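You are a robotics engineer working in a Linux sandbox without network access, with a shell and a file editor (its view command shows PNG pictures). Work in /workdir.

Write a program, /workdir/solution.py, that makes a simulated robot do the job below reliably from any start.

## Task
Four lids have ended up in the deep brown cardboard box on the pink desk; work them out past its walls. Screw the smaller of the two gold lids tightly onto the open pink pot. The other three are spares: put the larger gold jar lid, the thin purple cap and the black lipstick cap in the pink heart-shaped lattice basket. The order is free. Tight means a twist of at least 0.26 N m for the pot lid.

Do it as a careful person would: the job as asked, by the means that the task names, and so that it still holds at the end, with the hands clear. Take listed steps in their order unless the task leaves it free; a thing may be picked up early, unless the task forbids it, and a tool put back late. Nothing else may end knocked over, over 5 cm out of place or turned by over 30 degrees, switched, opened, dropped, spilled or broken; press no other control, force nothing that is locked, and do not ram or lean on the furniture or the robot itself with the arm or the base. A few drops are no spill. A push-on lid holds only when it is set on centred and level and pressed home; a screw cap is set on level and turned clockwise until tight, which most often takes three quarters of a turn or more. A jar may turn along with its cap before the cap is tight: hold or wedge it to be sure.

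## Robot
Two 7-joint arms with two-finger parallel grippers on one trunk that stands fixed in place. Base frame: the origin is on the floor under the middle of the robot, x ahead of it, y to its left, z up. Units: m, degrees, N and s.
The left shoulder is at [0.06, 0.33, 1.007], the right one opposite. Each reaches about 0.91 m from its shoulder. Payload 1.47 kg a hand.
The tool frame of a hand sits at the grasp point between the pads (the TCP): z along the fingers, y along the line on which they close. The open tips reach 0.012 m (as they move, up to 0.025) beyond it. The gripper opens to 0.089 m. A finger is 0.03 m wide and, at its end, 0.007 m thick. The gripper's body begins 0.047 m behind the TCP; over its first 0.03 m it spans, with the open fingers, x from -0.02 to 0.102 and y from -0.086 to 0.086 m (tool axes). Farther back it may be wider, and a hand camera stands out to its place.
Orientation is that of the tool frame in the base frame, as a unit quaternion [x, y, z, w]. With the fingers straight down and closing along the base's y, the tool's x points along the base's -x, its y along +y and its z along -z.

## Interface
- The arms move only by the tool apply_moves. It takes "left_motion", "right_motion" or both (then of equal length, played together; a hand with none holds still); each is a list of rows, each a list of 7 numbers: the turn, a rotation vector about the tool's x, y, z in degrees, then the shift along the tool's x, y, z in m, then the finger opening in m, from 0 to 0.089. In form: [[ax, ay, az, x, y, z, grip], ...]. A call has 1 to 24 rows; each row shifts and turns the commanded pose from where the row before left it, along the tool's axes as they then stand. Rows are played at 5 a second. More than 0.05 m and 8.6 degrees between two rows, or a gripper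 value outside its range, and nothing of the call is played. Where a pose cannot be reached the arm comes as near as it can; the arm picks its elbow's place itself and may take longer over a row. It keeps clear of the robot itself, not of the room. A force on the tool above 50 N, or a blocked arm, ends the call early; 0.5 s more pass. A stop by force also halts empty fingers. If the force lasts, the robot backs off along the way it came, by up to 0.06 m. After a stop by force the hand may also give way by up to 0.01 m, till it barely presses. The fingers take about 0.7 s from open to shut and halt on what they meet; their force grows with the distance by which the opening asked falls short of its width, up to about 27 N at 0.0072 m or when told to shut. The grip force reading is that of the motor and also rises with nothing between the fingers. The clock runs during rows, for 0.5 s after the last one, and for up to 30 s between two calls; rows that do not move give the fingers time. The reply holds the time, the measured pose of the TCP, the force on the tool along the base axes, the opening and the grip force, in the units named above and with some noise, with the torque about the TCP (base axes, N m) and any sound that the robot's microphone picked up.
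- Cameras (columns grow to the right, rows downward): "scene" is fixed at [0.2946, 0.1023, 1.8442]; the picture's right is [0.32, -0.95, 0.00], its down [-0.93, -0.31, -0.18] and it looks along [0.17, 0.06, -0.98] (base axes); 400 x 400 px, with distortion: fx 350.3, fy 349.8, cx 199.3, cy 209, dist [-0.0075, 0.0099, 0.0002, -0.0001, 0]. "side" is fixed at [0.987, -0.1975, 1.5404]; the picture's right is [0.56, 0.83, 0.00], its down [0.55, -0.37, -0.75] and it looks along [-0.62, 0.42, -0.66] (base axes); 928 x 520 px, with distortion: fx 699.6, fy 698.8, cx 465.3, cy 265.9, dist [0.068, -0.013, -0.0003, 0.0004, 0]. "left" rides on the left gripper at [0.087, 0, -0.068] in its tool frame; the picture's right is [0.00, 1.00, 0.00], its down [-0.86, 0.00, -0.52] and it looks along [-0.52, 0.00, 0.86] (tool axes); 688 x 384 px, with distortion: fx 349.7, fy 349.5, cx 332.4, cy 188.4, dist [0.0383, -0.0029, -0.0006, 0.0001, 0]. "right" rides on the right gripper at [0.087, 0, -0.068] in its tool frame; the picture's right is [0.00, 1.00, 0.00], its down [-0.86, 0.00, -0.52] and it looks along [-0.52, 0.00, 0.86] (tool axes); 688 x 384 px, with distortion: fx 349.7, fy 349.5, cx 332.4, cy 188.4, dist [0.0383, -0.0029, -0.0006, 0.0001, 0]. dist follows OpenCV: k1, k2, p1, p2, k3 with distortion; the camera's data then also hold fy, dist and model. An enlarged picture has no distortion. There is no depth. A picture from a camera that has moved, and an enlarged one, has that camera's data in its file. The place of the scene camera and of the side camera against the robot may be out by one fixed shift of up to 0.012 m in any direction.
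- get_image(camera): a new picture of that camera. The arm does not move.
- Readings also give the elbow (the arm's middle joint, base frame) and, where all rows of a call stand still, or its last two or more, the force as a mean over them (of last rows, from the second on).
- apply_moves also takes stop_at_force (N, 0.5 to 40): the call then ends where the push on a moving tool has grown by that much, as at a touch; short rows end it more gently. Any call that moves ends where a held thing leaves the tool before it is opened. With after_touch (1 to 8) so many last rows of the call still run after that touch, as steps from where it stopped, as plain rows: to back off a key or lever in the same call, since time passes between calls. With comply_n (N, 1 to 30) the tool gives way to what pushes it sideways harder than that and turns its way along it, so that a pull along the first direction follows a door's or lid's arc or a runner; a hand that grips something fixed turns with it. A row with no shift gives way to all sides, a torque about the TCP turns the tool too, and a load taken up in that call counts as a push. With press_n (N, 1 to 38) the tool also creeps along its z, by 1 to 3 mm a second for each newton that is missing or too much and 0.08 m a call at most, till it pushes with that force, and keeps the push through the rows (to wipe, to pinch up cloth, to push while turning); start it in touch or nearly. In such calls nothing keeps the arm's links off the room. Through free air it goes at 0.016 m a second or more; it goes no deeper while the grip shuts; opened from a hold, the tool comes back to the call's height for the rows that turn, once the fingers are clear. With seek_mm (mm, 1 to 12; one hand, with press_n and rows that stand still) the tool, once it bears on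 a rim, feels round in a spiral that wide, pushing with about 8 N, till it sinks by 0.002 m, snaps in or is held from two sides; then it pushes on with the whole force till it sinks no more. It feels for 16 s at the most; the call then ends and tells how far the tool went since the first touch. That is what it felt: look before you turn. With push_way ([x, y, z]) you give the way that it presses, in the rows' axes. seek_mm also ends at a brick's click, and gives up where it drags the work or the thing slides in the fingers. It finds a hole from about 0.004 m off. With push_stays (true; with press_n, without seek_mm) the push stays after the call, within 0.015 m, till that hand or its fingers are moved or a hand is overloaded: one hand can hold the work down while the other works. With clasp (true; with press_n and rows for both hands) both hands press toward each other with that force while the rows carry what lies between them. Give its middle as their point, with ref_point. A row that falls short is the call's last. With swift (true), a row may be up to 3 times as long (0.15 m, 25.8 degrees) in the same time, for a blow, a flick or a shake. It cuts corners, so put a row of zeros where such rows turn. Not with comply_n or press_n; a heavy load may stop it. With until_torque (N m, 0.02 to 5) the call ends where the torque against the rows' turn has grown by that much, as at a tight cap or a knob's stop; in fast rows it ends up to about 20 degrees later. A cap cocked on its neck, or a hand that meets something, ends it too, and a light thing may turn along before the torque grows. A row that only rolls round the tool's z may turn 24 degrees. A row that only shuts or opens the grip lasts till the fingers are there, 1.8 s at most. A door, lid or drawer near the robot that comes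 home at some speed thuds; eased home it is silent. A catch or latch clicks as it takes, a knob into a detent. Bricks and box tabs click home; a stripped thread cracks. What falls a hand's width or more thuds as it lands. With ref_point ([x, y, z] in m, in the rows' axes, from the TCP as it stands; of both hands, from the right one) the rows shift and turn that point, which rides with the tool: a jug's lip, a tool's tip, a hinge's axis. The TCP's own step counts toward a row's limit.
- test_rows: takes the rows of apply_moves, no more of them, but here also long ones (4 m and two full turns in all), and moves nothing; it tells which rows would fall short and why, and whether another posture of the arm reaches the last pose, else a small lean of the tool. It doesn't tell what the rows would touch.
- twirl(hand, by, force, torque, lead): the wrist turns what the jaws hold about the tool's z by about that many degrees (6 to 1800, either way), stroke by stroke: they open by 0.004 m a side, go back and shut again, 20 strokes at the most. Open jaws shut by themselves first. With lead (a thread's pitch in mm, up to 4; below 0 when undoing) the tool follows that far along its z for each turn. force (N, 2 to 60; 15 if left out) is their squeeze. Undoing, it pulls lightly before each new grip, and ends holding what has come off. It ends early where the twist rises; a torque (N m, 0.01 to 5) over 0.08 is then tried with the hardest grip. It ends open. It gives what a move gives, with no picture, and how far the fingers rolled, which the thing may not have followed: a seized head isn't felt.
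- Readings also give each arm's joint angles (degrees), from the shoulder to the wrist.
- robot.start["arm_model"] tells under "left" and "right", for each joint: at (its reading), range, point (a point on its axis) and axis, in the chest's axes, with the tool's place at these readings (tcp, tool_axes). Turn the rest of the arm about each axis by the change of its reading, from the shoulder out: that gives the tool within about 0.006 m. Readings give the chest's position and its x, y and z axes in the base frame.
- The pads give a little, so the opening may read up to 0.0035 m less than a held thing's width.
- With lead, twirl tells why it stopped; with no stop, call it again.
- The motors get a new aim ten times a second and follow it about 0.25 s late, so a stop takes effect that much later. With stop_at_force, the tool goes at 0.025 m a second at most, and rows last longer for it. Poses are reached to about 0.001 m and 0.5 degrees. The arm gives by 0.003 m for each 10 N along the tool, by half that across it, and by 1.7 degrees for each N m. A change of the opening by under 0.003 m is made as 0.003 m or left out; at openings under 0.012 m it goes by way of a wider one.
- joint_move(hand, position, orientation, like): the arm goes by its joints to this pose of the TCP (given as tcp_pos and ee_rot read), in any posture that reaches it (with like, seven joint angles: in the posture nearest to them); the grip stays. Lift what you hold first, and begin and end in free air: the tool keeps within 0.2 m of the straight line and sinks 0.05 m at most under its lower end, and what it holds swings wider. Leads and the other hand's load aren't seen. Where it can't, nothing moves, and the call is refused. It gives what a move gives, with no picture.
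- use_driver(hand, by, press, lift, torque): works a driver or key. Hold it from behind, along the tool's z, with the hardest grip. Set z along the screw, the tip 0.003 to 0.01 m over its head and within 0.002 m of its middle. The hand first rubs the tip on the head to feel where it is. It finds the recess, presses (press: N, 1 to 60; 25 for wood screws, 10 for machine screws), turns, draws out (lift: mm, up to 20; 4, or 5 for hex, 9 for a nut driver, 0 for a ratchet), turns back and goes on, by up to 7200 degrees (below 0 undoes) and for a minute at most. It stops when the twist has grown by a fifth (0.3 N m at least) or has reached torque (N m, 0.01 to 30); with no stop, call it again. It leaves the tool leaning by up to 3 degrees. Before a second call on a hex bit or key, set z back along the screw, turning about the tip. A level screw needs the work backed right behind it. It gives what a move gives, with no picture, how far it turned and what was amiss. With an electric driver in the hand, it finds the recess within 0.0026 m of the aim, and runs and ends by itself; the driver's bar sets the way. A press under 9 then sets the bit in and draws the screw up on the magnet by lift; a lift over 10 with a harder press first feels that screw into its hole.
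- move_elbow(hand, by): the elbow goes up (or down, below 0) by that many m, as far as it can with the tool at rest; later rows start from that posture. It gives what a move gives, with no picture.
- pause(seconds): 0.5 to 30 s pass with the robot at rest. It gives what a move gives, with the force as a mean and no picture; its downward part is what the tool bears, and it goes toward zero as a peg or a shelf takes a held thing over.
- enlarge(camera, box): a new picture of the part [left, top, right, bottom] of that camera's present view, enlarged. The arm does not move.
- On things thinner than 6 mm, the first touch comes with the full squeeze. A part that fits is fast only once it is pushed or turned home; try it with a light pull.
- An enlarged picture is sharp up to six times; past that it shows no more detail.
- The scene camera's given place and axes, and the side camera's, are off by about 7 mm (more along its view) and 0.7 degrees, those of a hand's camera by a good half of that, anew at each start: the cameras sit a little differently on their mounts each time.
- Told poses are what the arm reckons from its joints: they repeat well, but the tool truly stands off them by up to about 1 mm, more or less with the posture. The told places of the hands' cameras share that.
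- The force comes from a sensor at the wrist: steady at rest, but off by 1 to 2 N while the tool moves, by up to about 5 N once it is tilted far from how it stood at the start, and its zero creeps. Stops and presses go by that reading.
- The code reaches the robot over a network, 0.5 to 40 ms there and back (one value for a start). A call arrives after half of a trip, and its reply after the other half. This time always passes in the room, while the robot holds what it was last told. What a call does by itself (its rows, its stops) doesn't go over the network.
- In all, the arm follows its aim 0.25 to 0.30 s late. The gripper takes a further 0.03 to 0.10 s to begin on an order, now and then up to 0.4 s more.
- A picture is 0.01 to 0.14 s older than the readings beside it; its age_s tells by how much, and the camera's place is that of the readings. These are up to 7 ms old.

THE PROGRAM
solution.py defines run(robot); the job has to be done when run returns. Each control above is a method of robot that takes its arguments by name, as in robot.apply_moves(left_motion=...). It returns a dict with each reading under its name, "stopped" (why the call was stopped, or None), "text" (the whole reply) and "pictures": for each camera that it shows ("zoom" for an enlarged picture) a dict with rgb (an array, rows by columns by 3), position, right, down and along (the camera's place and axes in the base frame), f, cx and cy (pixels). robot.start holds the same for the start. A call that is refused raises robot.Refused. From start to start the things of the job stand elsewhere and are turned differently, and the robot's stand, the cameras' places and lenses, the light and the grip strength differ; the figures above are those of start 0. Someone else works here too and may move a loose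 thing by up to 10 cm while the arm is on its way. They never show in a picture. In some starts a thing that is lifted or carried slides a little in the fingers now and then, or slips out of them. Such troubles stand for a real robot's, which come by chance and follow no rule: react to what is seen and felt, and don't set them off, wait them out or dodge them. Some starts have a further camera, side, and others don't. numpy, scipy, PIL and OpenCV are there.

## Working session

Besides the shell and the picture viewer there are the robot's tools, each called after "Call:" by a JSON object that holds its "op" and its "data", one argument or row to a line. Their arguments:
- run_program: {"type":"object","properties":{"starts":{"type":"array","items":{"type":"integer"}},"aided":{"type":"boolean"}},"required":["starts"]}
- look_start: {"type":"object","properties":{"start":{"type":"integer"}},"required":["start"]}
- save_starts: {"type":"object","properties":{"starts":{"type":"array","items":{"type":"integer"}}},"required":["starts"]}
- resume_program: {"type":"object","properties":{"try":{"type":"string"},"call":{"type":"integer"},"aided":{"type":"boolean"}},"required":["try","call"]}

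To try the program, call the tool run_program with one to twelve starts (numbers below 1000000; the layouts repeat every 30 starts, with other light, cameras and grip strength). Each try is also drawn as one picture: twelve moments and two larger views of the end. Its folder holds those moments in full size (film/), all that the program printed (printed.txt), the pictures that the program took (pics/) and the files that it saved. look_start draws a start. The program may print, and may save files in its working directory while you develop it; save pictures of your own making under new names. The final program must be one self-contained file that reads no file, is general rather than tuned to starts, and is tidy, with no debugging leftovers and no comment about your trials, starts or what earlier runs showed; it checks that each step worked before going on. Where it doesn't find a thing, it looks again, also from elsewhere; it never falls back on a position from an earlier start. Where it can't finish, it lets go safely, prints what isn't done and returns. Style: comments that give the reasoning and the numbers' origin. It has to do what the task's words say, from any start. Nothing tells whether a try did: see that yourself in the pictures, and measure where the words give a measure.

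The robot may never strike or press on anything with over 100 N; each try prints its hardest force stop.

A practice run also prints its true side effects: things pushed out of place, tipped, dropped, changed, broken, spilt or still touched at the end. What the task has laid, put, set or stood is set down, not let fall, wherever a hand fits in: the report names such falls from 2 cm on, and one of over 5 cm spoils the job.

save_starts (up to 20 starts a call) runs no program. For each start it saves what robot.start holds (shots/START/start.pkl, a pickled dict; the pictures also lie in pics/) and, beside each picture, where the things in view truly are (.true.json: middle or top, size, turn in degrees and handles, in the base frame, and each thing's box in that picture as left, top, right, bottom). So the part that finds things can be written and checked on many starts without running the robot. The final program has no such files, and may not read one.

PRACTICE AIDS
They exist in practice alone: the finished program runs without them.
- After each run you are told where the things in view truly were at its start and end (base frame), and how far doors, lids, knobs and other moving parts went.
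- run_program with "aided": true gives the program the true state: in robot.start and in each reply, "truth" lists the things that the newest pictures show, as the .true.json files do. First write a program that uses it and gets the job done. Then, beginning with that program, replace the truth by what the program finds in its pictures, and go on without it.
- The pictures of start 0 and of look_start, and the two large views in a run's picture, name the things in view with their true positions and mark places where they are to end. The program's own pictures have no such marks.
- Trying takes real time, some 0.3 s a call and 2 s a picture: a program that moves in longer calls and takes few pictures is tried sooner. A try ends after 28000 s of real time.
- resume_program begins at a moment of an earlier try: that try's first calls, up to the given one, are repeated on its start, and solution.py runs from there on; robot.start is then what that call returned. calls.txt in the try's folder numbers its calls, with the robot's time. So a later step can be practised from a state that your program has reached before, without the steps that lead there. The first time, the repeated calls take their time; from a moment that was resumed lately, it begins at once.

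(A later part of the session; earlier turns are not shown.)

```bash
cd /workdir; cat dev/src/60_job.py; cat dev/debug_tail.py dev/x.py dev/mk.py dev/data.py
```

```text
# ---------------------------------------------------------------------------- the job

TRIES = 6
ENOUGH_ROOM = 0.006
GRIP_HEIGHT = 0.0145  # of the TCP over the pot lid's middle: the pads cover its side and stay off the pot
POT_WEIGHT = 0.8    # N: half of what the pot weighs, and four times the reading's noise at rest
SNUG = 0.15         # N m: five times the torque reading's noise
TIGHT = 0.26
TWIST_AIM = 0.38    # N m: well over what is asked, since the reading is off by a few hundredths


class Job:
    def __init__(self, robot):
        self.desk = Desk(robot)
        self.turned = 0.0  # degrees by which the lid has been screwed on

    def go(self, arm, pos, rot, then=None):
        onward = [] if then is None else [(then, rot)]
        if not arm.travel(pos, rot, self.desk.clear_height, onward):
            arm.failed.append((pos if then is None else then, rot))
            raise Setback(f"the {arm.name} arm cannot take up the planned pose")

    def hover(self, arm, thing, planner):
        """Stop above the planned pose for a last look; plan anew as long as something turns out to have moved."""
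        desk = self.desk
        for _ in range(4):
            plan, before = planner(), thing.centre
            if plan.room < -0.002:
                raise Setback(f"the hand has no room at the {thing.name}")
            height = desk.clear_height if thing is desk.basket else max(desk.level + 0.14, plan.pos[2] + 0.06)
            self.go(arm, arm.above(plan.pos, plan.rot, height), plan.rot, then=plan.pos)
            if desk.see(arm.look(), thing, before, 0.12) and np.linalg.norm(thing.centre - before) < 0.006:
                plan.pos = plan.pos + at_height(thing.centre - before, 0)
                return plan
            desk.locate(arm, thing)
        raise Setback(f"the {thing.name} is not where it was seen")

    def feel_down(self, arm, pos, rot, depth):
        """Lower the hand gently to `depth` under a pose. Gives the height over the pose at which it touched."""
        touched = arm.glide(pos + 0.012 * Z, rot, stop_at_force=TOUCH)
        if touched or arm.glide(pos - depth * Z, rot, step=0.002, stop_at_force=TOUCH):
            return arm.pos[2] - pos[2]
        return None

    def slide(self, arm, lid, leans):
        """Draw a lid away from the walls with the shut fingertips on its top."""
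        desk = self.desk
        plan = self.hover(arm, lid, lambda: plan_slide(arm, lid, desk.known(lid), leans))
        pos, way = plan.pos, plan.way
        arm.set_grip(0.0)
        height = self.feel_down(arm, pos, plan.rot, 0.006)
        if height is None or height > 0.008:
            arm.failed.append((pos, plan.rot))
            raise Setback(f"the fingertips did not come down on the {lid.name}")
        desk.correct_level(height)
        press = {"press_n": 6, "push_way": (-plan.rot[2]).tolist()}
        arm.play(arm.still(3), **press)
        arm.glide(arm.pos + way, step=0.005, **press)
        lid.centre = lid.centre + SLIDE_SHARE * way
        self.withdraw(arm)

    def withdraw(self, arm):
        if arm.pos[2] < self.desk.level + 0.13:
            arm.glide(at_height(arm.pos, self.desk.level + 0.14))
        if arm.hold is None and arm.grip < FULL_OPENING:
            arm.set_grip(FULL_OPENING)

    def pick(self, arm, thing, leans):
        desk = self.desk
        plan = plan_grasp(arm, thing, desk.known(thing), leans)
        for _ in range(3):
            if plan.room > ENOUGH_ROOM or not thing.flat:
                break
            self.slide(arm, thing, leans)
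            desk.locate(arm, thing)
            plan = plan_grasp(arm, thing, desk.known(thing), leans)
        plan = self.hover(arm, thing, lambda: plan_grasp(arm, thing, desk.known(thing), leans))
        pos = plan.pos
        arm.set_grip(opening_for(thing))
        if thing.flat or thing.lying:
            # Touching the floor shows that both fingers are beside the thing. They grow as they shut.
            rise = FLOOR_GAP + (linkage(2 * thing.radius)[1] - linkage(arm.grip)[1]) * -plan.rot[2, 2]
            height = self.feel_down(arm, pos - rise * Z, plan.rot, 0.006)
            blocked = height is None or height > 0.006
            if not blocked:
                desk.correct_level(height)
                arm.glide(pos + height * Z, plan.rot)
        else:
            blocked = self.feel_down(arm, pos, plan.rot, 0) is not None
        if blocked:
            arm.failed.append((pos, plan.rot))
            thing.axes = None
            raise Setback(f"the fingers did not get down beside the {thing.name}")
        self.take(arm, thing)
        self.withdraw(arm)

    def take(self, arm, thing):
        arm.set_grip(0.0)
        axes, thing.axes = thing.axes, None
        if not arm.grips(thing):
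            arm.set_grip(opening_for(thing))
            raise Setback(f"the fingers missed the {thing.name}")
        offset = (thing.centre - arm.pos) @ arm.rot * [1, 0, 1]  # the pads centre it between them
        arm.hold = Hold(thing, offset, arm.rot.T @ axes, (arm.pos, arm.rot))

    def let_go(self, arm):
        hold = arm.hold
        arm.set_grip(release_opening(hold.thing))
        self.desk.settle(hold.thing, arm.rot @ hold.axes)
        self.withdraw(arm)

    def bring_closer(self, arm, thing):
        """Set a thing down on the desk where the other arm can reach it."""
        desk = self.desk
        self.pick(arm, thing, (0, 0, 35) if thing.flat else (-30, 0, 35))
        plan = plan_setting_down(arm, desk.bare_place(), desk.known())
        arm.hold.origin = (plan.pos, plan.rot)
        self.put_back(arm)

    def stow(self, thing):
        """Done once a picture shows the thing in the basket."""
        desk, basket = self.desk, self.desk.basket
        if basket.axes is None:
            desk.locate(desk.arms[0], basket)
        arm = desk.nearest(basket.centre)
        desk.locate(arm if thing.centre is None or arm.reaches(thing.centre) else desk.nearest(thing.centre), thing)
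        if basket.inset(thing.centre) > 0:
            return
        if not arm.reaches(thing.centre) and desk.other(arm).reaches(thing.centre):
            self.bring_closer(desk.other(arm), thing)
            desk.locate(arm, thing)
        # To reach a far basket the hand leans back, so it takes the thing with that much less lean.
        back = np.degrees(arm.stretch(basket.centre + 0.08 * Z, FINGERS_DOWN) / arm.wrist_back)
        self.pick(arm, thing, np.array([-2, 0, 8]) + LID_TILT - back if thing.flat else (-30, -back, 35))
        # It may stop a little early, having slid down in the fingers; much earlier, something is in the way.
        for allowed in (0.018, 0.018, 0.04):
            plan = self.hover(arm, basket, lambda: plan_stowing(arm, basket, desk.known(basket)))
            arm.glide(at_height(plan.pos, desk.level + 0.21), plan.rot)
            self.feel_down(arm, plan.pos, plan.rot, 0.015)
            if arm.pos[2] < plan.pos[2] + allowed:
                break
            arm.failed.append((plan.pos, plan.rot))
        else:
            raise Setback(f"the {thing.name} did not go down into the basket")
        self.let_go(arm)
        # Let go between the walls, it can only be in the basket, even if the lattice hides it.
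        if desk.revisit(arm, thing) and basket.inset(thing.centre) < 0:
            raise Setback(f"the {thing.name} is not in the basket")

    def seat_lid(self, arm):
        """Set the held lid over the neck. It has 2 mm of play there; further off, one side of it stops on the
        rim, and the wrist's torque tells which side and so which way it has to go."""
        desk, pot, lid = self.desk, self.desk.pot, self.desk.pot_lid
        plan = self.hover(arm, pot, lambda: plan_stroke(arm, lid, at_height(pot.centre, pot.top + GRIP_HEIGHT), desk.known(pot)))
        pos = at_height(pot.centre, pot.top - SEAT_DEPTH + lid.length / 2) - plan.rot @ arm.hold.offset
        arm.glide(pos + 0.022 * Z, plan.rot)
        free_force, free_torque = arm.read("wrist_force"), arm.read("wrist_torque")
        for _ in range(8):
            if not arm.glide(pos - 0.006 * Z, plan.rot, step=0.003, stop_at_force=TOUCH):
                raise Setback("the lid did not meet the pot")
            arm.play(arm.still(4), press_n=4)
            low = arm.pos
            contact = np.cross(arm.read("wrist_force") - free_force, arm.read("wrist_torque") - free_torque)
            if low[2] > pos[2] + SEAT_DEPTH / 2:
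                # A lid that has slid down in the fingers stops early too, but it lifts the pot with it.
                arm.glide(low + 0.007 * Z, plan.rot)
                if arm.read("wrist_force")[2] > free_force[2] - POT_WEIGHT:
                    pos = pos + 0.002 * heading(bearing(contact))
                    arm.glide(at_height(pos, arm.pos[2]), plan.rot)
                    continue
                arm.glide(low, plan.rot)
            arm.set_grip(release_opening(lid))
            lid.centre, lid.axes = at_height(lid.centre, pot.top), np.eye(3)
            pot.centre, desk.lid_on_pot, self.turned = at_height(lid.centre, pot.centre[2]), True, 0.0
            return
        raise Setback("the lid did not drop over the neck")

    def grip_lid(self, arm, plan):
        """Take hold of the lid on the standing pot."""
        lid = self.desk.pot_lid
        arm.set_grip(opening_for(lid))
        if self.feel_down(arm, plan.pos, plan.rot, 0) is not None:
            raise Setback("the fingers did not get down beside the pot lid")
        self.take(arm, lid)

    def run_down(self, arm):
        """One long stroke on the desk. Pressed down with 8 N the pot stays put against the thread's drag of
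        0.04 N m; the stroke ends before the lid is snug, at about 240 degrees."""
        desk, pot, lid = self.desk, self.desk.pot, self.desk.pot_lid

        def planner():
            return plan_stroke(arm, lid, at_height(lid.centre, pot.top + GRIP_HEIGHT), desk.known(pot, lid))

        plan = planner() if arm.grip < FULL_OPENING else self.hover(arm, lid, planner)
        self.grip_lid(arm, plan)
        start = arm.read("joint angles")[6]
        arm.play(arm.still(2) + [[0, 0, 10, 0, 0, 0, 0]] * min(max(plan.way // 10, 2), 20) + arm.still(1), press_n=8, until_torque=SNUG)
        self.turned += max(abs(arm.read("joint angles")[6] - start), 1)
        self.let_go(arm)

    def tighten(self):
        """The desk cannot hold the pot against the last twist, so the other hand does."""
        desk, pot, lid = self.desk, self.desk.pot, self.desk.pot_lid
        # The holder's elbow goes low and wide, so by choice it is the arm on the side without the basket.
        turner = desk.nearest(desk.basket.centre)
        if not turner.reaches(pot.centre + 0.12 * Z):
            turner = desk.other(turner)
        holder = desk.other(turner)
        holder.park()
        plan = self.hover(turner, lid, lambda: plan_tightening(turner, holder, pot, at_height(lid.centre, pot.top + GRIP_HEIGHT), desk.known(pot, lid)))
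        lifted, holding = plan.way
        out = -holding.rot[:, 2]
        free = turner.read("wrist_force")[2]
        self.grip_lid(turner, plan)
        holder.set_grip(opening_for(pot))
        self.go(holder, holding.pos + 0.15 * out, holding.rot, then=holding.pos + 0.12 * out)
        holder.raise_elbow()
        turner.glide(plan.pos + 0.012 * Z, plan.rot)
        if turner.read("wrist_force")[2] > free - POT_WEIGHT:
            self.turned = 0.0
            raise Setback("the thread has not taken")
        turner.glide(plan.pos + LIFT * Z, plan.rot)
        turner.glide(lifted.pos, lifted.rot)
        try:
            holder.glide(holding.pos + 0.04 * out, holding.rot)
            if holder.glide(holding.pos, holding.rot, stop_at_force=TOUCH + 1):
                raise Setback("the holding hand did not get round the pot")
            holder.set_grip(0.0)
            if not holder.grips(pot):
                raise Setback("the holding hand missed the pot")
            twist = self.twist(turner, lifted)
        finally:
            holder.set_grip(opening_for(pot))
            holder.glide(holding.pos + 0.12 * out, holding.rot)
        self.put_back(turner)
        holder.park()
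        if twist < TIGHT + 0.04:
            raise Setback(f"the twist only reached {twist:.2f} N m")

    def regrip(self, arm, start):
        """Open, go back to the start of the stroke and shut. Gives the wrist's torque with open fingers."""
        hold = arm.hold
        arm.set_grip(release_opening(hold.thing))
        arm.glide(start.pos, start.rot)
        rest = arm.read("wrist_torque")
        arm.set_grip(0.0)
        arm.hold = hold
        arm.check_hold()
        return rest

    def twist(self, arm, start):
        """Turn the lid stroke by stroke until it is snug, then in small steps. Gives the twist reached."""
        rest, twist = self.regrip(arm, start), 0.0
        for _ in range(10):
            if twist < SNUG:
                arm.play([[0, 0, 4, 0, 0, 0, 0]] * int(TWIST_RANGE / 4), until_torque=SNUG)
            while spin_between(start.rot, arm.rot) < TWIST_RANGE - 2 and twist < TWIST_AIM:
                arm.play([[0, 0, 3, 0, 0, 0, 0]] + arm.still(2))
                twist = (rest - arm.read("wrist_torque")) @ start.rot[:, 2]
            self.turned += spin_between(start.rot, arm.rot)
            rest = self.regrip(arm, start)
            if twist > TWIST_AIM:
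                break
        return twist

    def close_pot(self):
        desk = self.desk
        arm = desk.other(desk.nearest(desk.basket.centre))
        desk.locate(arm, desk.pot_lid)
        if not arm.reaches(desk.pot_lid.centre):
            arm = desk.nearest(desk.pot_lid.centre)
        if not desk.lid_on_pot:
            self.pick(arm, desk.pot_lid, (0, 0, 0))
            if desk.pot.axes is None:
                desk.locate(arm, desk.pot)
            self.seat_lid(arm)
        if not self.turned:
            self.run_down(arm)
        self.tighten()

    def put_back(self, arm):
        pos, rot = arm.hold.origin
        if apart(arm.pos, pos) < 0.06:
            arm.glide(at_height(pos, max(arm.pos[2], pos[2] + LIFT)), rot)
        else:
            self.go(arm, at_height(pos, self.desk.level + 0.14), rot)
        self.feel_down(arm, pos, rot, 0.01)
        self.let_go(arm)

    def make_safe(self):
        """Set down what is held, if possible where it was taken from, and lift the hands."""
        troubles = (Setback, self.desk.robot.Refused)
        for arm in self.desk.arms:
            with contextlib.suppress(*troubles):
                if arm.hold:
                    self.put_back(arm)
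            with contextlib.suppress(*troubles):
                if arm.hold:
                    arm.glide(at_height(arm.pos, self.desk.level), stop_at_force=TOUCH)
                    self.let_go(arm)
            with contextlib.suppress(*troubles):
                self.withdraw(arm)

    def attempt(self, what, step):
        for _ in range(TRIES):
            try:
                step()
                return True
            except (Setback, self.desk.robot.Refused) as trouble:
                print(f"{what}: {trouble}")
                self.make_safe()
                if isinstance(trouble, Impasse):
                    break
        print(f"NOT DONE: {what}")
        return False


def run(robot):
    job = Job(robot)
    desk = job.desk
    if job.attempt("survey the desk", desk.survey):
        for thing in (desk.jar_lid, *desk.caps):
            job.attempt(f"put the {thing.name} in the basket", functools.partial(job.stow, thing))
        job.attempt("screw the lid onto the pot", job.close_pot)
    for arm in desk.arms:
        arm.park()


# ======== development logging only
import time as _time, traceback as _tb, pickle as _pickle
np.set_printoptions(suppress=True, linewidth=220, precision=4)
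_LOG = []; _TRUTH = {}; _STATE = {}
_NAMES = {'pot': 'rose balm pot', 'purple cap': 'marker cap', 'basket': 'lattice basket', 'box': 'open mailing box'}
def _log(*a):
    with open('log.txt', 'a') as f: f.write(' '.join(map(str, a)) + '\n')
def _ang(rot):
    y = rot[:, 1]; yaw = bearing(y) - 90; r = (turn(Z, yaw) @ FINGERS_DOWN).T @ rot
    return np.round([yaw % 360, np.degrees(np.arctan2(r[0, 2], r[0, 0])), np.degrees(np.arcsin(np.clip(y[2], -1, 1)))])
def _true(thing):
    t = _TRUTH.get(_NAMES.get(thing.name, thing.name))
    return None if t is None else (np.array(t.get('centre', t.get('top'))), t.get('tilt'), t.get('yaw'))
class _Proxy:
    def __init__(s, r): s._r = r; s.start = r.start; s.Refused = r.Refused; s.n = 0
    def __getattr__(s, name):
        f = getattr(s._r, name)
        def call(**k):
            s.n += 1
            try: r = f(**k)
            except s.Refused as e: _log(f'  #{s.n} {name} REFUSED {e}'); raise
            if name == 'get_image':
                _TRUTH.clear(); _TRUTH.update({t['name']: t for t in r.get('truth', [])}); _log(f'  #{s.n} image', k['camera'])
            elif name == 'test_rows':
                for h in ('left', 'right'):
                    if r.get(h + ' hand would fall short'): _log(f'  #{s.n} test {h}', str(r[h + ' hand would fall short'])[:160])
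            else:
                h = k.get('hand') or ('left' if 'left_motion' in k else 'right')
                o = {a: (np.round(b, 2) if a == 'push_way' else b) for a, b in k.items() if 'motion' not in a and a != 'hand'}
                snd = [l for l in r['text'].split('\n') if 'sound' in l or 'heard' in l]
                held = ''
                for a in _STATE['job'].desk.arms:
                    t = a.hold and {t['name']: t for t in r.get('truth', [])}.get(_NAMES.get(a.hold.thing.name, a.hold.thing.name))
                    if t and a.name == h:
                        rot = Rotation.from_quat(r[h + '_ee_rot']).as_matrix()
                        held = f"H{np.round(((np.array(t['centre']) - r[h + '_tcp_pos']) @ rot - a.hold.offset) * 1000, 1)}/{t['tilt']}/{np.degrees(np.arccos(min(1, abs((rot @ a.hold.axes)[2, 2])))):.0f}"
                _log(f"  #{s.n} t{r['time']} {name[:5]} {h[0]} n{len(k.get(h + '_motion', []))} {o or ''} p{r[h + '_tcp_pos']} a{_ang(Rotation.from_quat(r[h + '_ee_rot']).as_matrix())} F{r[h + '_wrist_force']} T{r[h + '_wrist_torque']} w{r[h + '_gripper_width']} g{r[h + '_gripper_force']} J7 {r[h + '_joint angles'][6]} e{np.round(r[h + '_elbow'], 2)}", held, ('STOP ' + r['stopped'][:130]) if r['stopped'] else '', snd or '')
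            return r
        return call
def _wrap(owner, name, after):
    f = owner[name] if isinstance(owner, dict) else getattr(owner, name)
    def g(*a, **k):
        if after is None: _log('>', name, *[getattr(x, 'name', '') for x in a]); return f(*a, **k)
        r = f(*a, **k); after(r, *a, **k); return r
    if isinstance(owner, dict): owner[name] = g
    else: setattr(owner, name, g)
def _spot(r, pictures, thing, *a):
    pose, score = r; t = _true(thing)
    _log('   see', thing.name, None if pose is None else np.round(pose, 4), f'score {score:.2f}', '' if t is None or pose is None else f'ERR {np.round((pose[:3] - t[0]) * 1000, 1)} tilt {t[1]} yaw {t[2]}')
for _n in ('spot_cylinder', 'spot_again', 'spot_basket', 'spot_box'): _wrap(globals(), _n, _spot)
def _plan(name):
    def after(r, *a, **k):
        for p in (r if isinstance(r, tuple) else [r]):
            if isinstance(p, Plan): _log('   ', name, p.pos, _ang(p.rot), f'room {p.room:.4f}', [(q.pos, _ang(q.rot)) for q in p.way] if isinstance(p.way, list) else p.way)
            elif p is not None and np.ndim(p) == 1: _log('   ', name, p)
    return after
for _n in [n for n in list(globals()) if n.startswith('plan_')]: _wrap(globals(), _n, _plan(_n))
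_wrap(globals(), 'mounting_error', lambda r, *a: _log('   mount', r))
_wrap(Desk, 'correct_level', lambda r, s, c: _log(f'   level {c:+.4f} -> {s.level:.4f}'))
_wrap(Desk, 'survey', lambda r, s: _log(f'   level {s.level:.4f}', s.box.centre))
for _n in [n for n, f in vars(Job).items() if callable(f) and n not in ('__init__', 'go', 'withdraw', 'attempt', 'feel_down')]: _wrap(Job, _n, None)
_wrap(Desk, 'locate', None)
_init = Job.__init__
def _job_init(s, robot): _init(s, robot); _STATE['job'] = s; _STATE['robot'] = robot
Job.__init__ = _job_init
def _dump(r, arm, at_held=False):
    d = _STATE['job'].desk; h = arm.hold
    with open('looks.pkl', 'ab') as f:
        _pickle.dump(dict(n=_STATE['robot'].n, arm=arm.name, pos=arm.pos, rot=arm.rot, width=float(arm.read('gripper_width')), mount=arm.mount, cast=arm.cast,
                          at_held=at_held, hold=h and (h.thing.name, h.offset, h.axes), truth=dict(_TRUTH), level=d.level, lid_on_pot=d.lid_on_pot,
                          things={t.name: (t.centre, t.axes) for t in d.things}), f)
_wrap(Arm, 'look', _dump)
_print = print
def print(*a): _print(*[str(x)[:150] for x in a]); _log('!!', *a)
_run = run
def run(robot):
    p = _Proxy(robot); t0 = _time.process_time()
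    try: _run(p)
    except Exception: _log(_tb.format_exc()); _print(_tb.format_exc()[-700:])
    _log('cpu', round(_time.process_time() - t0))
_full = _run
def _run(robot):
    key = min(_MODES, key=lambda k: np.linalg.norm(np.array(k) - robot.start['left_tcp_pos']))
    mode = _MODES[key] if np.linalg.norm(np.array(key) - robot.start['left_tcp_pos']) < .003 else 'full'
    _log('mode', mode)
    global TRIES
    TRIES = 3
    if mode == 'full': return _full(robot)
    job = Job(robot); desk = job.desk
    desk.survey()
    put(desk.basket, np.r_[desk.box.centre[:2] + [.093, .367], desk.level, 0, 0])
    if mode == 'off':
        hover = job.hover
        def trial(arm, thing, planner):
            plan = hover(arm, thing, planner)
            if thing is desk.pot:
                thing.centre = thing.centre + [.004, .003, 0]; arm.hold.offset = arm.hold.offset + [0, 0, -.005]
            return plan
        job.hover = trial
    if mode.startswith('tilt'):
        hover2 = job.hover
        def trial2(arm, thing, planner):
            plan = hover2(arm, thing, planner)
            if thing is desk.pot and not _STATE.get('tilted'):
                _STATE['tilted'] = True; plan.rot = plan.rot @ turn(Y, float(mode[4:]))
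            return plan
        job.hover = trial2
    job.attempt('pot', job.close_pot)
# mk.py start=mode ... : builds solution.py with dev/x.py and a table of modes per start
import sys,pickle,subprocess
M={}
for a in sys.argv[1:]:
    s,m=a.split('=');M[tuple(round(v,3) for v in pickle.load(open(f'/workdir/shots/{s}/start.pkl','rb'))['left_tcp_pos'])]=m
open('/tmp/modes.py','w').write(f'\n_MODES = {M!r}\n'+open('/workdir/dev/x.py').read())
subprocess.run(['python3','/workdir/dev/build.py','/tmp/modes.py'])
import glob,json,cv2,numpy as np,pickle,os,sys,types
def src(*names):
    m=types.ModuleType('s');sys.modules['s']=m
    txt='\n'.join(open(f).read() for f in sorted(glob.glob('/workdir/dev/src/*.py')) if not names or any(n in f for n in names))
    open('/tmp/built.py','w').write(txt)
    exec(compile(txt,'/tmp/built.py','exec'),m.__dict__);return m
def pic(f):
    c=json.load(open(f[:-4]+'.json'));c['rgb']=cv2.imread(f)[:,:,::-1].copy();return c
RUNS=sorted(glob.glob('/workdir/runs/01[45]_start*'),key=lambda d:int(d.split('start')[-1]))
def views(d,cam): return [pic(f) for f in sorted(glob.glob(f'{d}/pics/*_{cam}.png')) if not os.path.basename(f).startswith('000')]
def truth(s):
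    T={}
    for f in glob.glob(f'/workdir/shots/{s%30}/pics/*.true.json'):
        for t in json.load(open(f))['things']: T[t['name']]=np.array(t.get('centre',t.get('top')))
    box=T['marker cap']-[-.045,.06,0];box[2]=.775
    o=lambda x,y,z:box+[x,y,z]
    return dict(box=box,basket=o(.093,.367,0),jar=o(.025,.05,.011),lid=o(.03,-.06,.011),black=o(-.035,0,.025),purple=o(-.045,.06,.0335),pot=T['rose balm pot'])
def plane(p,o,u,v,n,m,res):
    a,b=np.meshgrid((np.arange(n)-n/2)*res,(np.arange(m)-m/2)*res)
    uv=p.pixels(np.array(o)+a[...,None]*np.array(u)+b[...,None]*np.array(v)).astype(np.float32)
    im=cv2.remap(p.rgb[:,:,::-1].copy(),uv[...,0],uv[...,1],cv2.INTER_CUBIC)
    k=int(round(.01/res))
    for i in range(n//2%k,n,k):
        for j in range(m//2%k,m,k): im[j-1:j+1,i-1:i+1]=(0,255,0)
    cv2.drawMarker(im,(n//2,m//2),(255,0,0),0,15)
    return im
def calibrated(S,d,cam):
    E=pickle.load(open('/workdir/dev/E.pkl','rb'));out=[]
    for v in views(d,cam):
        p=S.Picture(v);place,axes=p.told;rot=axes@S.CAMERA_AXES.T;pos=place-rot@S.CAMERA_PLACE
        p.correct(E[d,cam])
        for side in(1,-1): p.hide(pos+(S.finger_shape(.089)*[1,side,1])@rot.T)
        out.append(p)
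    return out
def looks(S,d):
    """(meta, Picture) for each look of a run folder"""
    from pm import files
    F=files(d);out=[]
    with open(d+'/looks.pkl','rb') as f:
        while True:
            try: m=pickle.load(f)
            except EOFError: break
            out.append(m);m['file']=F.get(m['n']);m['dir']=d
    return out
def picture(S,m,hide_held=None):
    p=S.Picture(pic(m['file']),m['cast']).correct(m['mount']);f=S.finger_shape(round(m['width'],3))
    for sh in(f,f*[1,-1,1]): p.hide(m['pos']+sh@m['rot'].T)
    if m['hold'] and (not m['at_held'] if hide_held is None else hide_held):
        p.hide(m['pos']+S.Hold(things(S)[m['hold'][0]],*m['hold'][1:]).shape()@m['rot'].T)
    return p
def things(S):
    return {t.name:t for t in [S.Cylinder("pot","white",.06,.044,.047),S.Cylinder("pot lid","gold",.061,.014),S.Cylinder("jar lid","gold",.082,.014),S.Cylinder("lipstick cap","black",.022,.042),S.Cylinder("purple cap","purple",.016,.059),S.Box(),S.Basket()]}
NAMES={'pot':'rose balm pot','purple cap':'marker cap','basket':'lattice basket','box':'open mailing box'}
def true(m,name):
    t=m['truth'].get(NAMES.get(name,name));return None if t is None else np.array(t.get('centre',t.get('top')))
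```

```bash
cd /workdir; ls runs | tail -30; cat dev/ed.py dev/lg.py dev/pm.py dev/t_plan.py dev/t_black.py; nproc; for s in 0 9 10 20; do echo == $s; cat runs/021_start$s/printed.txt 2>/dev/null | head -30; done
```

```text
015_start2
015_start22
015_start29
015_start3
015_start4
015_start5
015_start6
015_start7
016_start0
017_start0
018_start1
018_start14
018_start22
018_start3
018_start5
018_start9
019_start1
019_start22
019_start5
019_start9
020_start19
020_start22
020_start5
020_start9
021_start0
021_start1
021_start10
021_start20
021_start25
021_start9
def ed(name,*pairs):
    import glob
    p=glob.glob(f'/workdir/dev/src/{name}*')[0] if name[0].isdigit() else name;s=open(p).read()
    for a,b in zip(pairs[::2],pairs[1::2]):
        if isinstance(a,tuple):
            i=s.index(a[0]);j=s.index(a[1],i) if a[1] else len(s);s=s[:i]+b+s[j:]
        else:
            assert s.count(a)==1,(s.count(a),a);s=s.replace(a,b)
    open(p,'w').write(s)
import sys,glob,re
# lg.py RUN START [from-regex] [mode]: mode s = no moves except stops
d=glob.glob(f'/workdir/runs/{int(sys.argv[1]):03d}_start{sys.argv[2]}')[0];L=open(d+'/log.txt').read().split('\n')
pat=sys.argv[3] if len(sys.argv)>3 else '> stow';mode=sys.argv[4] if len(sys.argv)>4 else 's';n=int(sys.argv[5]) if len(sys.argv)>5 else 999
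i=next((k for k,l in enumerate(L) if re.search(pat,l)),0);out=[]
for l in L[i:]:
    if ' image ' in l: continue
    if mode!='a':
        if l.startswith('  #') and not re.search('STOP|test|REFUSED|move_|sound|heard',l): continue
        m=re.search(r'see .* score ([\d.]+) (ERR \[(.*?)\])?',l)
        if m and float(m[1])>.5 and (not m[2] or max(abs(float(x)) for x in m[3].split()[:2])<2.05): continue
        if re.match('> (hover|take|let_go|locate)',l): continue
    l=re.sub(r'stopped in row \d+ \(\w+ hand\): ','',l).replace("the force on the tool changed by as much as was asked",'touch');l=re.sub('; the commanded.*','',l)
    l=re.sub(r"\{'stop_at_force': (.*?)\}",r'sf',l);l=re.sub(r' +',' ',l).replace(', ',',')
    if mode!='a': l=re.sub(r' T\[.*?\]','',l)
    out.append(l[:200])
print('\n'.join(out[:n]))
import sys,glob,re,cv2,numpy as np,os
# pm.py RUN START n1 n2 ... : montage of the pictures of these calls
def files(d):
    out={}
    calls=[(int(m[1]),m[2]) for m in re.finditer(r'#(\d+) image (\w+)',open(d+'/log.txt').read())]
    for cam in set(c for _,c in calls):
        fs=sorted([f for f in glob.glob(f'{d}/pics/*_{cam}.png') if not os.path.basename(f).startswith('000')],key=lambda f:int(os.path.basename(f).split('_')[0]))
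        out.update(zip([n for n,c in calls if c==cam],fs))
    return out
if __name__=='__main__':
    d=glob.glob(f'/workdir/runs/{int(sys.argv[1]):03d}_start{sys.argv[2]}')[0];F=files(d);ims=[]
    for n in map(int,sys.argv[3:]):
        n=min(k for k in F if k>=n);im=cv2.resize(cv2.imread(F[n]),(688,384));cv2.putText(im,str(n),(5,20),0,.7,(0,255,0),2);ims.append(im)
    if len(ims)%2 and len(ims)>1: ims.append(0*ims[0])
    cv2.imwrite('/workdir/dev/m.png',ims[0] if len(ims)==1 else np.vstack([np.hstack(ims[i:i+2]) for i in range(0,len(ims),2)]))
import sys,time;sys.path.insert(0,'/workdir/dev')
from data import *
S=src();np.set_printoptions(precision=3,suppress=True,linewidth=200)
class R: pass
def ang(rot):
    y=rot[:,1];yaw=S.bearing(y)-90;r=(S.turn(S.Z,yaw)@S.FINGERS_DOWN).T@rot
    return np.round([yaw%360,np.degrees(np.arctan2(r[0,2],r[0,0])),np.degrees(np.arcsin(np.clip(y[2],-1,1)))])
def desk(s):
    r=R();r.start=pickle.load(open(f'/workdir/shots/{s}/start.pkl','rb'));d=S.Desk(r);T=truth(s);d.level=.775
    for t,k in zip(d.things,('box','basket','pot','lid','jar','black','purple')): S.put(t,np.r_[T[k],0,0])
    d.box.centre[2]+=.045
    return d
if __name__=='__main__':
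  for s in range(30):
    d=desk(s);L,Rr=d.arms;pot=d.pot
    if not L.reaches(pot.centre+.12*S.Z): L,Rr=Rr,L
    t=time.time();p=S.plan_tightening(L,Rr,pot,S.at_height(pot.centre,pot.top+S.GRIP_HEIGHT),[d.box,d.basket])
    print(s,L.name[0],pot.centre[:2],ang(p.rot)[0],f'{p.room:.4f}',ang(p.way[0].rot),round(p.way[1].pos[0]-pot.centre[0],3),round(S.apart(p.way[1].pos-Rr.wrist_back*p.way[1].rot[:,2],Rr.shoulder),3),ang(p.way[1].rot)[0],round(time.time()-t,1))
import sys;sys.path.insert(0,'/workdir/dev')
from data import *
import functools
from multiprocessing import Pool
S=src();np.set_printoptions(precision=3,suppress=True,linewidth=200)
cap=things(S)['lipstick cap'];old=S.colour_map
def variant(k,base,opn,cw):
    def cm(rgb,cast,kind):
        if kind!='black': return old(rgb,cast,kind)
        if opn: rgb=cv2.morphologyEx(rgb,cv2.MORPH_OPEN,cv2.getStructuringElement(cv2.MORPH_ELLIPSE,(opn,opn)))
        r,b,g=S.log_colours(rgb);r=r-cast[0];b=b-cast[1]
        return cw*np.hypot(r-.13,b)+k*np.maximum(g-np.log(base),0)
    return cm
V={'old':old,'a':variant(.4,35,0,.8),'b':variant(.4,35,7,.8),'c':variant(.6,30,7,.6),'d':variant(.4,25,9,.8),'e':variant(.25,25,7,1)}
cases=[]
for d in sorted(glob.glob('/workdir/runs/02[01]_start*')):
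    for m in looks(S,d):
        t=m['truth'].get('lipstick cap')
        if t and m['file'] and m['cast'] is not None and not(m['hold'] and m['hold'][0]=='lipstick cap'):
            c=np.array(t['centre']);box=m['things']['box']
            if np.linalg.norm(c-m['pos'])<.3 and np.abs(c-box[0])[:2].max()<.12: cases.append(m)
def one(m):
    t=m['truth']['lipstick cap'];c=np.array(t['centre']);out={}
    box=S.Box();box.centre,box.axes=m['things']['box'];ly=t['tilt']>45
    for name,cm in V.items():
        S.colour_map=cm;p=picture(S,m)
        mask=np.ones_like(p.hidden);cv2.fillConvexPoly(mask,p.pixels(box.centre+(box.corners*.97+.045*S.Z)@box.axes.T).round().astype(np.int32),0);p.hidden|=mask
        if not np.isfinite(p.sample('black',p.pixels(c+cap.surface()*[1,1,.5]))).all(): return None
        sc=functools.partial(S.thing_score,[p],cap)
        pose,s=S.best_of(S.search(sc,S.turned(c[None],range(0,180,15) if ly else [0],90*ly),[.003,.003,0,6*ly,0]))
        pose=S.sharpen([p],cap,pose)
        pl=S.level_grid(S.at_height(box.centre,.779),.12,.004);pl=pl[(box.inset(pl)>.006)&(S.apart(pl,c)>.06)]
        f=S.spot_cylinder([p],cap,pl)[1]
        ins=np.nanmin(p.sample('black',p.pixels(c+np.array([[0,0,0],[0,0,.02*(not ly)]]))))
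        out[name]=(ly,s,S.apart(pose,c)*1000,f,ins)
    return out
if __name__=='__main__':
    with Pool(4) as P: R=[r for r in P.map(one,cases) if r]
    for name in V:
        A=np.array([r[name] for r in R],float)
        for ly in(0,1):
            B=A[A[:,0]==ly];print(name,'lying' if ly else 'stand',len(B),'score',np.percentile(B[:,1],[0,10,50]),'err',np.percentile(B[:,2],[50,90,100]),'false',np.percentile(B[:,3],[90,100]),'inside',np.percentile(B[:,4],[50,100]))
2
== 0
put the lipstick cap in the basket: the lipstick cap slipped out of the fingers
put the lipstick cap in the basket: stopped in row 12 (left hand): the force on the tool passed its limit at 50 N (the readings are from after the sto
put the lipstick cap in the basket: the fingers did not get down beside the lipstick cap
NOT DONE: put the lipstick cap in the basket
== 9
== 10
put the jar lid in the basket: the hand has no room at the basket
put the jar lid in the basket: the hand has no room at the basket
put the jar lid in the basket: the fingers did not get down beside the jar lid
NOT DONE: put the jar lid in the basket
put the purple cap in the basket: the fingers did not get down beside the purple cap
put the purple cap in the basket: the left arm cannot take up the planned pose
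put the purple cap in the basket: the purple cap slipped out of the fingers
NOT DONE: put the purple cap in the basket
== 20
pot: the pot lid slipped out of the fingers
```

View /workdir/start0/pics/000_side.png

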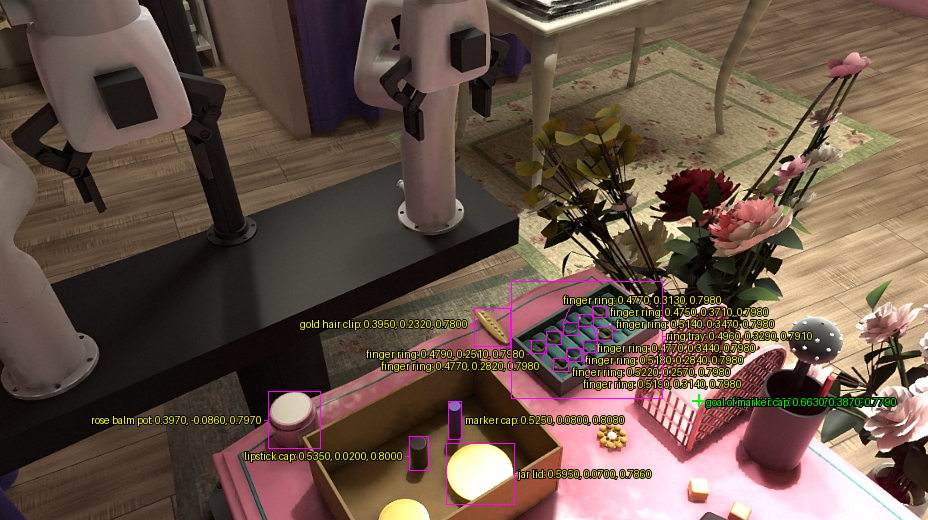

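```bash
cd /workdir; python3 dev/lg.py 21 10 'stow +purple' s 90
```

```text
> stow purple cap
 see purple cap [ 0.6836 -0.1199 0.7873 159.75 90. ] score 0.49 ERR [ 8.6 0.1 -20.7] tilt 0 yaw -90.0
> bring_closer right purple cap
> pick right purple cap 
 plan_grasp [ 0.6769 -0.1215 0.8111] [144. -19. 0.] room 0.0069 None
 plan_grasp [ 0.6769 -0.1215 0.8111] [144. -19. 0.] room 0.0069 None
 see purple cap [ 0.6845 -0.1214 0.7873 152.75 90. ] score 0.57 ERR [ 9.5 -1.4 -20.7] tilt 0 yaw -90.0
 #206 t357.8 apply r n6 sf p[0.6656,-0.1261,0.8826] a[144. -19. 0.] F[-0.5,-0.1,0.3] w0.0399 g0.0 J7 41.4 e[ 0.31 -0.24 1.14] STOP touch
!! put the purple cap in the basket: the fingers did not get down beside the purple cap
> make_safe 
> stow purple cap
 see pot [ 0.5565 -0.1889 0.7973 0. 0. ] score 0.76 ERR [4.5 0.1 0.3] tilt 0 yaw 122.0
> bring_closer right purple cap
> pick right purple cap 
 plan_grasp [ 0.6753 -0.1192 0.8483] [192. -0. 0.] room 0.0120 None
 plan_grasp [ 0.6753 -0.1192 0.8483] [192. -0. 0.] room 0.0120 None
 plan_setting_down [ 0.5603 -0.039 0.8439] [192. 0. 0.] room 0.0120 None
> put_back right
 #223 t387.1 apply r n13 sf p[0.561,-0.0389,0.8419] a[192. 0. 0.] F[0.3,-0.1,0.5] w0.0155 g28.0 J7 10.9 e[ 0.2 -0.21 1.24] H[ 0.8 0. -2.2]/0/0 STOP touch
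> pick left purple cap 
 plan_grasp [ 0.5608 -0.0449 0.8437] [100. -14. 0.] room 0.0120 None
 plan_grasp [ 0.5608 -0.0449 0.8437] [100. -14. 0.] room 0.0120 None
 plan_stowing [0.8089 0.2266 0.8478] [ 12. -15. -0.] room 0.0041 None
 #240 test left row 6,7 (row 6: joint 7 at its end (1 is at the shoulder); short by 0.003 m and 3.0 degrees; another posture of the arm reaches the last pose)
!! put the purple cap in the basket: the left arm cannot take up the planned pose
> make_safe 
> put_back left
 #243 t420.6 apply l n14 sf p[0.5611,-0.0445,0.8438] a[100. -14. 0.] F[0.7,0.4,0.7] w0.0158 g27.8 J7 -68.4 e[0.19 0.06 1.05] H[-0.2 0.3 -0.2]/0/0 STOP touch
> stow purple cap
> pick left purple cap 
 plan_grasp [ 0.5606 -0.045 0.8437] [100. -14. 0.] room 0.0120 None
 plan_grasp [ 0.5606 -0.045 0.8437] [100. -14. 0.] room 0.0120 None
 plan_stowing [0.8146 0.1731 0.8476] [358. -17. 1.] room 0.0032 None
 see basket [ 0.8086 0.1896 0.7753 181.75 0. ] score 0.43 ERR [ 0.6 -0.4 -60.7] tilt 0 yaw -88.0
 #263 t456.8 apply l n7 sf p[0.8091,0.1752,0.9287] a[358. -18. 1.] F[0.3,0.8,0.3] w0.0 g22.9 J7 170.9 e[0.32 0.2 1.07] H[27.5 -0.6 76.6]/1/3 STOP the held thing left the tool
!! put the purple cap in the basket: the purple cap slipped out of the fingers
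> make_safe 
!! NOT DONE: put the purple cap in the basket
> close_pot 
> pick right pot lid 
 plan_grasp [ 0.7504 -0.2396 0.8029] [229. 0. 0.] room -0.0014 None
> slide right pot lid 
 plan_shift [-0.0055 0.0307 0. ]
 plan_slide [ 0.742 -0.2469 0.8175] [90. 0. 0.] room 0.0120 [-0.0077 0.0427 0. ]
 #276 t484.1 apply r n11 sf p[0.7431,-0.2467,0.8172] a[90. 0. 0.] F[0.3,-0.3,0.8] w0.0 g21.9 J7 81.8 e[ 0.32 -0.23 1.11] STOP touch
 level -0.0003 -> 0.7749
 plan_grasp [ 0.7447 -0.2054 0.8026] [210. 0. 0.] room 0.0120 None
 plan_grasp [ 0.7447 -0.2054 0.8026] [210. 0. 0.] room 0.0120 None
 #289 t508.7 apply r n11 sf p[0.7447,-0.2052,0.7963] a[210. 0. -0.] F[0.2,-0.2,0.7] w0.0739 g0.0 J7 -28.3 e[ 0.33 -0.25 1.11] STOP touch
 level +0.0000 -> 0.7750
> seat_lid right
 plan_stroke [ 0.5514 -0.1899 0.8335] [341. 0. 0.] room 0.0120 290
 #297 t522.2 apply r n12 sf p[0.5544,-0.1888,0.8405] a[341. -0. -0.] F[0.1,-0.2,0.8] w0.0607 g27.4 J7 -147.2 e[ 0.19 -0.28 1.27] H[-0.2 -0.3 -0.7]/3/1 STOP touch
 #301 t527.5 apply r n8 sf p[0.5517,-0.1901,0.8363] a[341. -0. -0.] F[0.8,-0.2,0.0] w0.0607 g27.7 J7 -147.1 e[ 0.19 -0.28 1.27] H[ 0.2 -0.1 -0.9]/2/1 STOP touch
> run_down right
 plan_stroke [ 0.5514 -0.19 0.8335] [341. 0. 0.] room 0.0120 290
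> grip_lid right 
> tighten 
 plan_tightening [ 0.5537 -0.1896 0.8335] [157. 0. 0.] room 0.0120 [(array([ 0.5621,-0.2153,0.8516]),array([156.,-20.,-20.])),(array([ 0.5502,-0.187 ,0.8153]),array([113.,62.,0.]))]
> grip_lid right 
 #322 t567.6 move_ l n0 {'by': 0.15} p[0.4984,-0.0655,0.8864] a[113. 62. -0.] F[-0.9,1.4,-0.1] w0.0729 g0.1 J7 -134.2 e[0.12 0.2 1.27] 
> twist right 
> regrip right 
> regrip right 
 #336 t590.2 apply r n10 {'until_torque': 0.15} p[0.562,-0.2151,0.851] a[141. -25. -14.] F[-0.6,-0.1,0.4] w0.0607 g28.0 J7 15.4 e[ 0.23 -0.28 1.25] H[-1.3 -0. 2.4]/28/28 STOP the torque grew by the am
> regrip right 
> put_back right
 #348 t608.3 apply r n13 sf p[0.556,-0.189,0.836] a[157. 0. 0.] F[0.6,-0.3,0.2] w0.0607 g28.4 J7 29.8 e[ 0.18 -0.25 1.26] H[-0.3 -0.1 4. ]/0/0 STOP touch
cpu 53
```

```bash
cd /workdir; python3 dev/lg.py 21 0 'stow +lipstick' s 70; ls runs/021_start0 runs/021_start10
```

```text
> stow lipstick cap
> pick left lipstick cap 
 plan_grasp [0.5358 0.0206 0.8309] [159. 0. 0.] room 0.0120 None
 plan_grasp [0.5358 0.0206 0.8309] [159. 0. 0.] room 0.0120 None
 plan_stowing [0.665 0.3514 0.8312] [348. -1. -3.] room 0.0036 None
 #105 t159.5 apply l n24 p[0.561,0.0851,1.0052] a[197. 0. 1.] F[-0.2,0.0,-0.1] w0.0 g21.2 J7 41.0 e[0.17 0.27 1.28] H[-62.6 115.1 186.3]/90/1 STOP the held thing left the tool
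!! put the lipstick cap in the basket: the lipstick cap slipped out of the fingers
> make_safe 
> stow lipstick cap
 see lipstick cap [ 0.3266 -0.1001 0.7859 -2.625 90. ] score 0.46 ERR [-222.4 -21.1 -4.1] tilt 90 yaw 111.0
 see lipstick cap [ 0.5396 0.2329 0.7859 9.375 90. ] score 0.56 ERR [ -9.4 311.9 -4.1] tilt 90 yaw 111.0
 see lipstick cap [ 0.4845 0.3546 0.7859 34.5 90. ] score 0.62 ERR [-64.5 433.6 -4.1] tilt 90 yaw 111.0
> pick left lipstick cap 
 plan_grasp [0.4845 0.3546 0.8029] [214. 0. 0.] room 0.0120 None
 plan_grasp [0.4845 0.3546 0.8029] [214. 0. 0.] room 0.0120 None
 see lipstick cap [ 0.4891 0.3552 0.7859 25. 90. ] score 0.27 ERR [-59.9 434.2 -4.1] tilt 90 yaw 111.0
 see lipstick cap [ 0.4808 0.3004 0.7859 147.75 90. ] score 0.52 ERR [-68.2 379.4 -4.1] tilt 90 yaw 111.0
 see lipstick cap [ 0.4802 0.3041 0.7859 146. 90. ] score 0.25 ERR [-68.8 383.1 -4.1] tilt 90 yaw 111.0
 see lipstick cap [ 0.4773 0.3577 0.7859 93. 90. ] score 0.62 ERR [-71.7 436.7 -4.1] tilt 90 yaw 111.0
 see lipstick cap [ 0.4837 0.4766 0.7859 24.75 90. ] score 0.55 ERR [-65.3 555.6 -4.1] tilt 90 yaw 111.0
 see lipstick cap [ 0.4842 0.5502 0.7859 159.375 90. ] score 0.61 ERR [-64.8 629.2 -4.1] tilt 90 yaw 111.0
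 plan_grasp [0.4842 0.5502 0.8029] [159. 0. 0.] room 0.0120 None
 see lipstick cap [ 0.4795 0.5483 0.7859 150.875 90. ] score 0.00 ERR [-69.5 627.3 -4.1] tilt 90 yaw 111.0
 see lipstick cap [ 0.5258 0.5585 0.7859 161.25 90. ] score 0.59 ERR [-23.2 637.5 -4.1] tilt 90 yaw 111.0
 see lipstick cap [ 0.5268 0.5637 0.7859 158. 90. ] score 0.33 ERR [-22.2 642.7 -4.1] tilt 90 yaw 111.0
 plan_grasp [0.5258 0.5585 0.8029] [161. 0. 0.] room 0.0120 None
 #132 t192.4 apply l n12 p[0.5292,0.5629,0.9291] a[161. 0. -2.] F[1.1,-1.5,2.4] w0.0892 g0.0 J7 -55.4 e[0.19 0.32 1.28] STOP the force on the tool passed its limit at 50 N (the readings are from after
!! put the lipstick cap in the basket: the force on the tool passed its limit at 50 N (the readings are from after the stop)
> make_safe 
> stow lipstick cap
 see lipstick cap [ 0.5319 0.5607 0.7859 167.5 90. ] score 0.26 ERR [-17.1 639.7 -4.1] tilt 90 yaw 111.0
 see lipstick cap [ 0.5238 0.4237 0.7859 4.125 90. ] score 0.56 ERR [-25.2 502.7 -4.1] tilt 90 yaw 111.0
 see lipstick cap [ 0.5127 0.3583 0.7859 93.375 90. ] score 0.60 ERR [-36.3 437.3 -4.1] tilt 90 yaw 111.0
 see lipstick cap [ 0.5029 0.5347 0.7859 154.125 90. ] score 0.60 ERR [-46.1 613.7 -4.1] tilt 90 yaw 111.0
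 see basket [ 0.6635 0.3876 0.7749 -179.375 0. ] score 0.28 ERR [ 0.5 0.6 -4.1] tilt None yaw -89.0
 see jar lid [0.663 0.4038 0.7859 0. 0. ] score 0.35 ERR [-1. -0.2 -0.1] tilt 0 yaw 57.0
> pick left lipstick cap 
 plan_grasp [0.5029 0.5347 0.8029] [154. 0. 0.] room 0.0120 None
 plan_grasp [0.5029 0.5347 0.8029] [154. 0. 0.] room 0.0120 None
 see lipstick cap [ 0.5 0.5342 0.7859 150.375 90. ] score 0.31 ERR [-49. 613.2 -4.1] tilt 90 yaw 111.0
 #143 t207.1 apply l n6 sf p[0.5033,0.535,0.8798] a[154. -0. 0.] F[0.0,0.0,-0.3] w0.0465 g0.1 J7 -65.5 e[0.18 0.31 1.28] STOP touch
!! put the lipstick cap in the basket: the fingers did not get down beside the lipstick cap
> make_safe 
!! NOT DONE: put the lipstick cap in the basket
> stow purple cap
> pick left purple cap 
 plan_grasp [0.5259 0.0804 0.8479] [166. 0. 0.] room 0.0120 None
 plan_grasp [0.5259 0.0804 0.8479] [166. 0. 0.] room 0.0120 None
 plan_stowing [0.6611 0.352 0.848 ] [346. -0. 0.] room 0.0053 None
 see basket [ 0.6644 0.3881 0.7749 -179.375 0. ] score 0.45 ERR [ 1.4 1.1 -61.1] tilt 0 yaw -89.0
 #163 t243.5 apply l n16 sf p[0.6622,0.3517,0.8573] a[346. 0. 0.] F[-0.1,0.1,0.2] w0.0161 g26.9 J7 143.4 e[0.27 0.24 1.2 ] H[-0.7 0.5 8.7]/0/0 STOP touch
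 see jar lid [0.6651 0.405 0.7859 0. 0. ] score 0.06 ERR [ 1.1 1. -0.1] tilt 0 yaw 57.0
 see jar lid [0.7917 0.4224 0.7819 0. 0. ] score 0.14 ERR [127.7 18.4 -4.1] tilt 0 yaw 57.0
> close_pot 
> pick right pot lid 
 plan_grasp [ 0.6006 -0.0423 0.8025] [180. 0. 0.] room -0.0013 None
> slide right pot lid 
 plan_shift [-0.0052 0.0337 0. ]
 plan_slide [ 0.5901 -0.0503 0.8172] [272. 0. 0.] room 0.0120 [-0.0072 0.0467 0. ]
 #181 t276.2 apply r n12 sf p[0.5906,-0.0512,0.8179] a[272. -0. -0.] F[-0.3,-0.2,0.7] w0.0 g21.1 J7 -45.0 e[ 0.29 -0.31 1.2 ] STOP touch
 level +0.0007 -> 0.7756
 plan_grasp [ 0.5961 -0.0049 0.8033] [151. 0. 0.] room 0.0120 None
 plan_grasp [ 0.5961 -0.0049 0.8033] [151. 0. 0.] room 0.0120 None
 see pot lid [ 0.5996 -0.0088 0.7866 0. 0. ] score 0.36 ERR [ 2.6 -4.8 0.6] tilt 0 yaw -91.0
 #194 t300.8 apply r n11 sf p[0.5972,-0.0046,0.7971] a[151. -0. 0.] F[0.2,0.2,0.7] w0.0741 g0.0 J7 73.5 e[ 0.29 -0.26 1.18] STOP touch
 level +0.0001 -> 0.7758
> seat_lid right
 plan_stroke [ 0.3957 -0.0822 0.8343] [1. 0. 0.] room 0.0120 290
 #203 t316.6 apply r n12 sf p[0.397,-0.0858,0.8424] a[ 2. -0. 0.] F[-0.2,-0.1,-0.1] w0.0607 g26.4 J7 -144.4 e[ 0.11 -0.3 1.3 ] H[ 0.8 -0.2 -1.4]/3/1 STOP touch
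> run_down right
runs/021_start0:
calls.txt
film
film.png
log.txt
looks.pkl
pics
printed.txt
solution.py

runs/021_start10:
calls.txt
film
film.png
log.txt
looks.pkl
pics
printed.txt
solution.py
```

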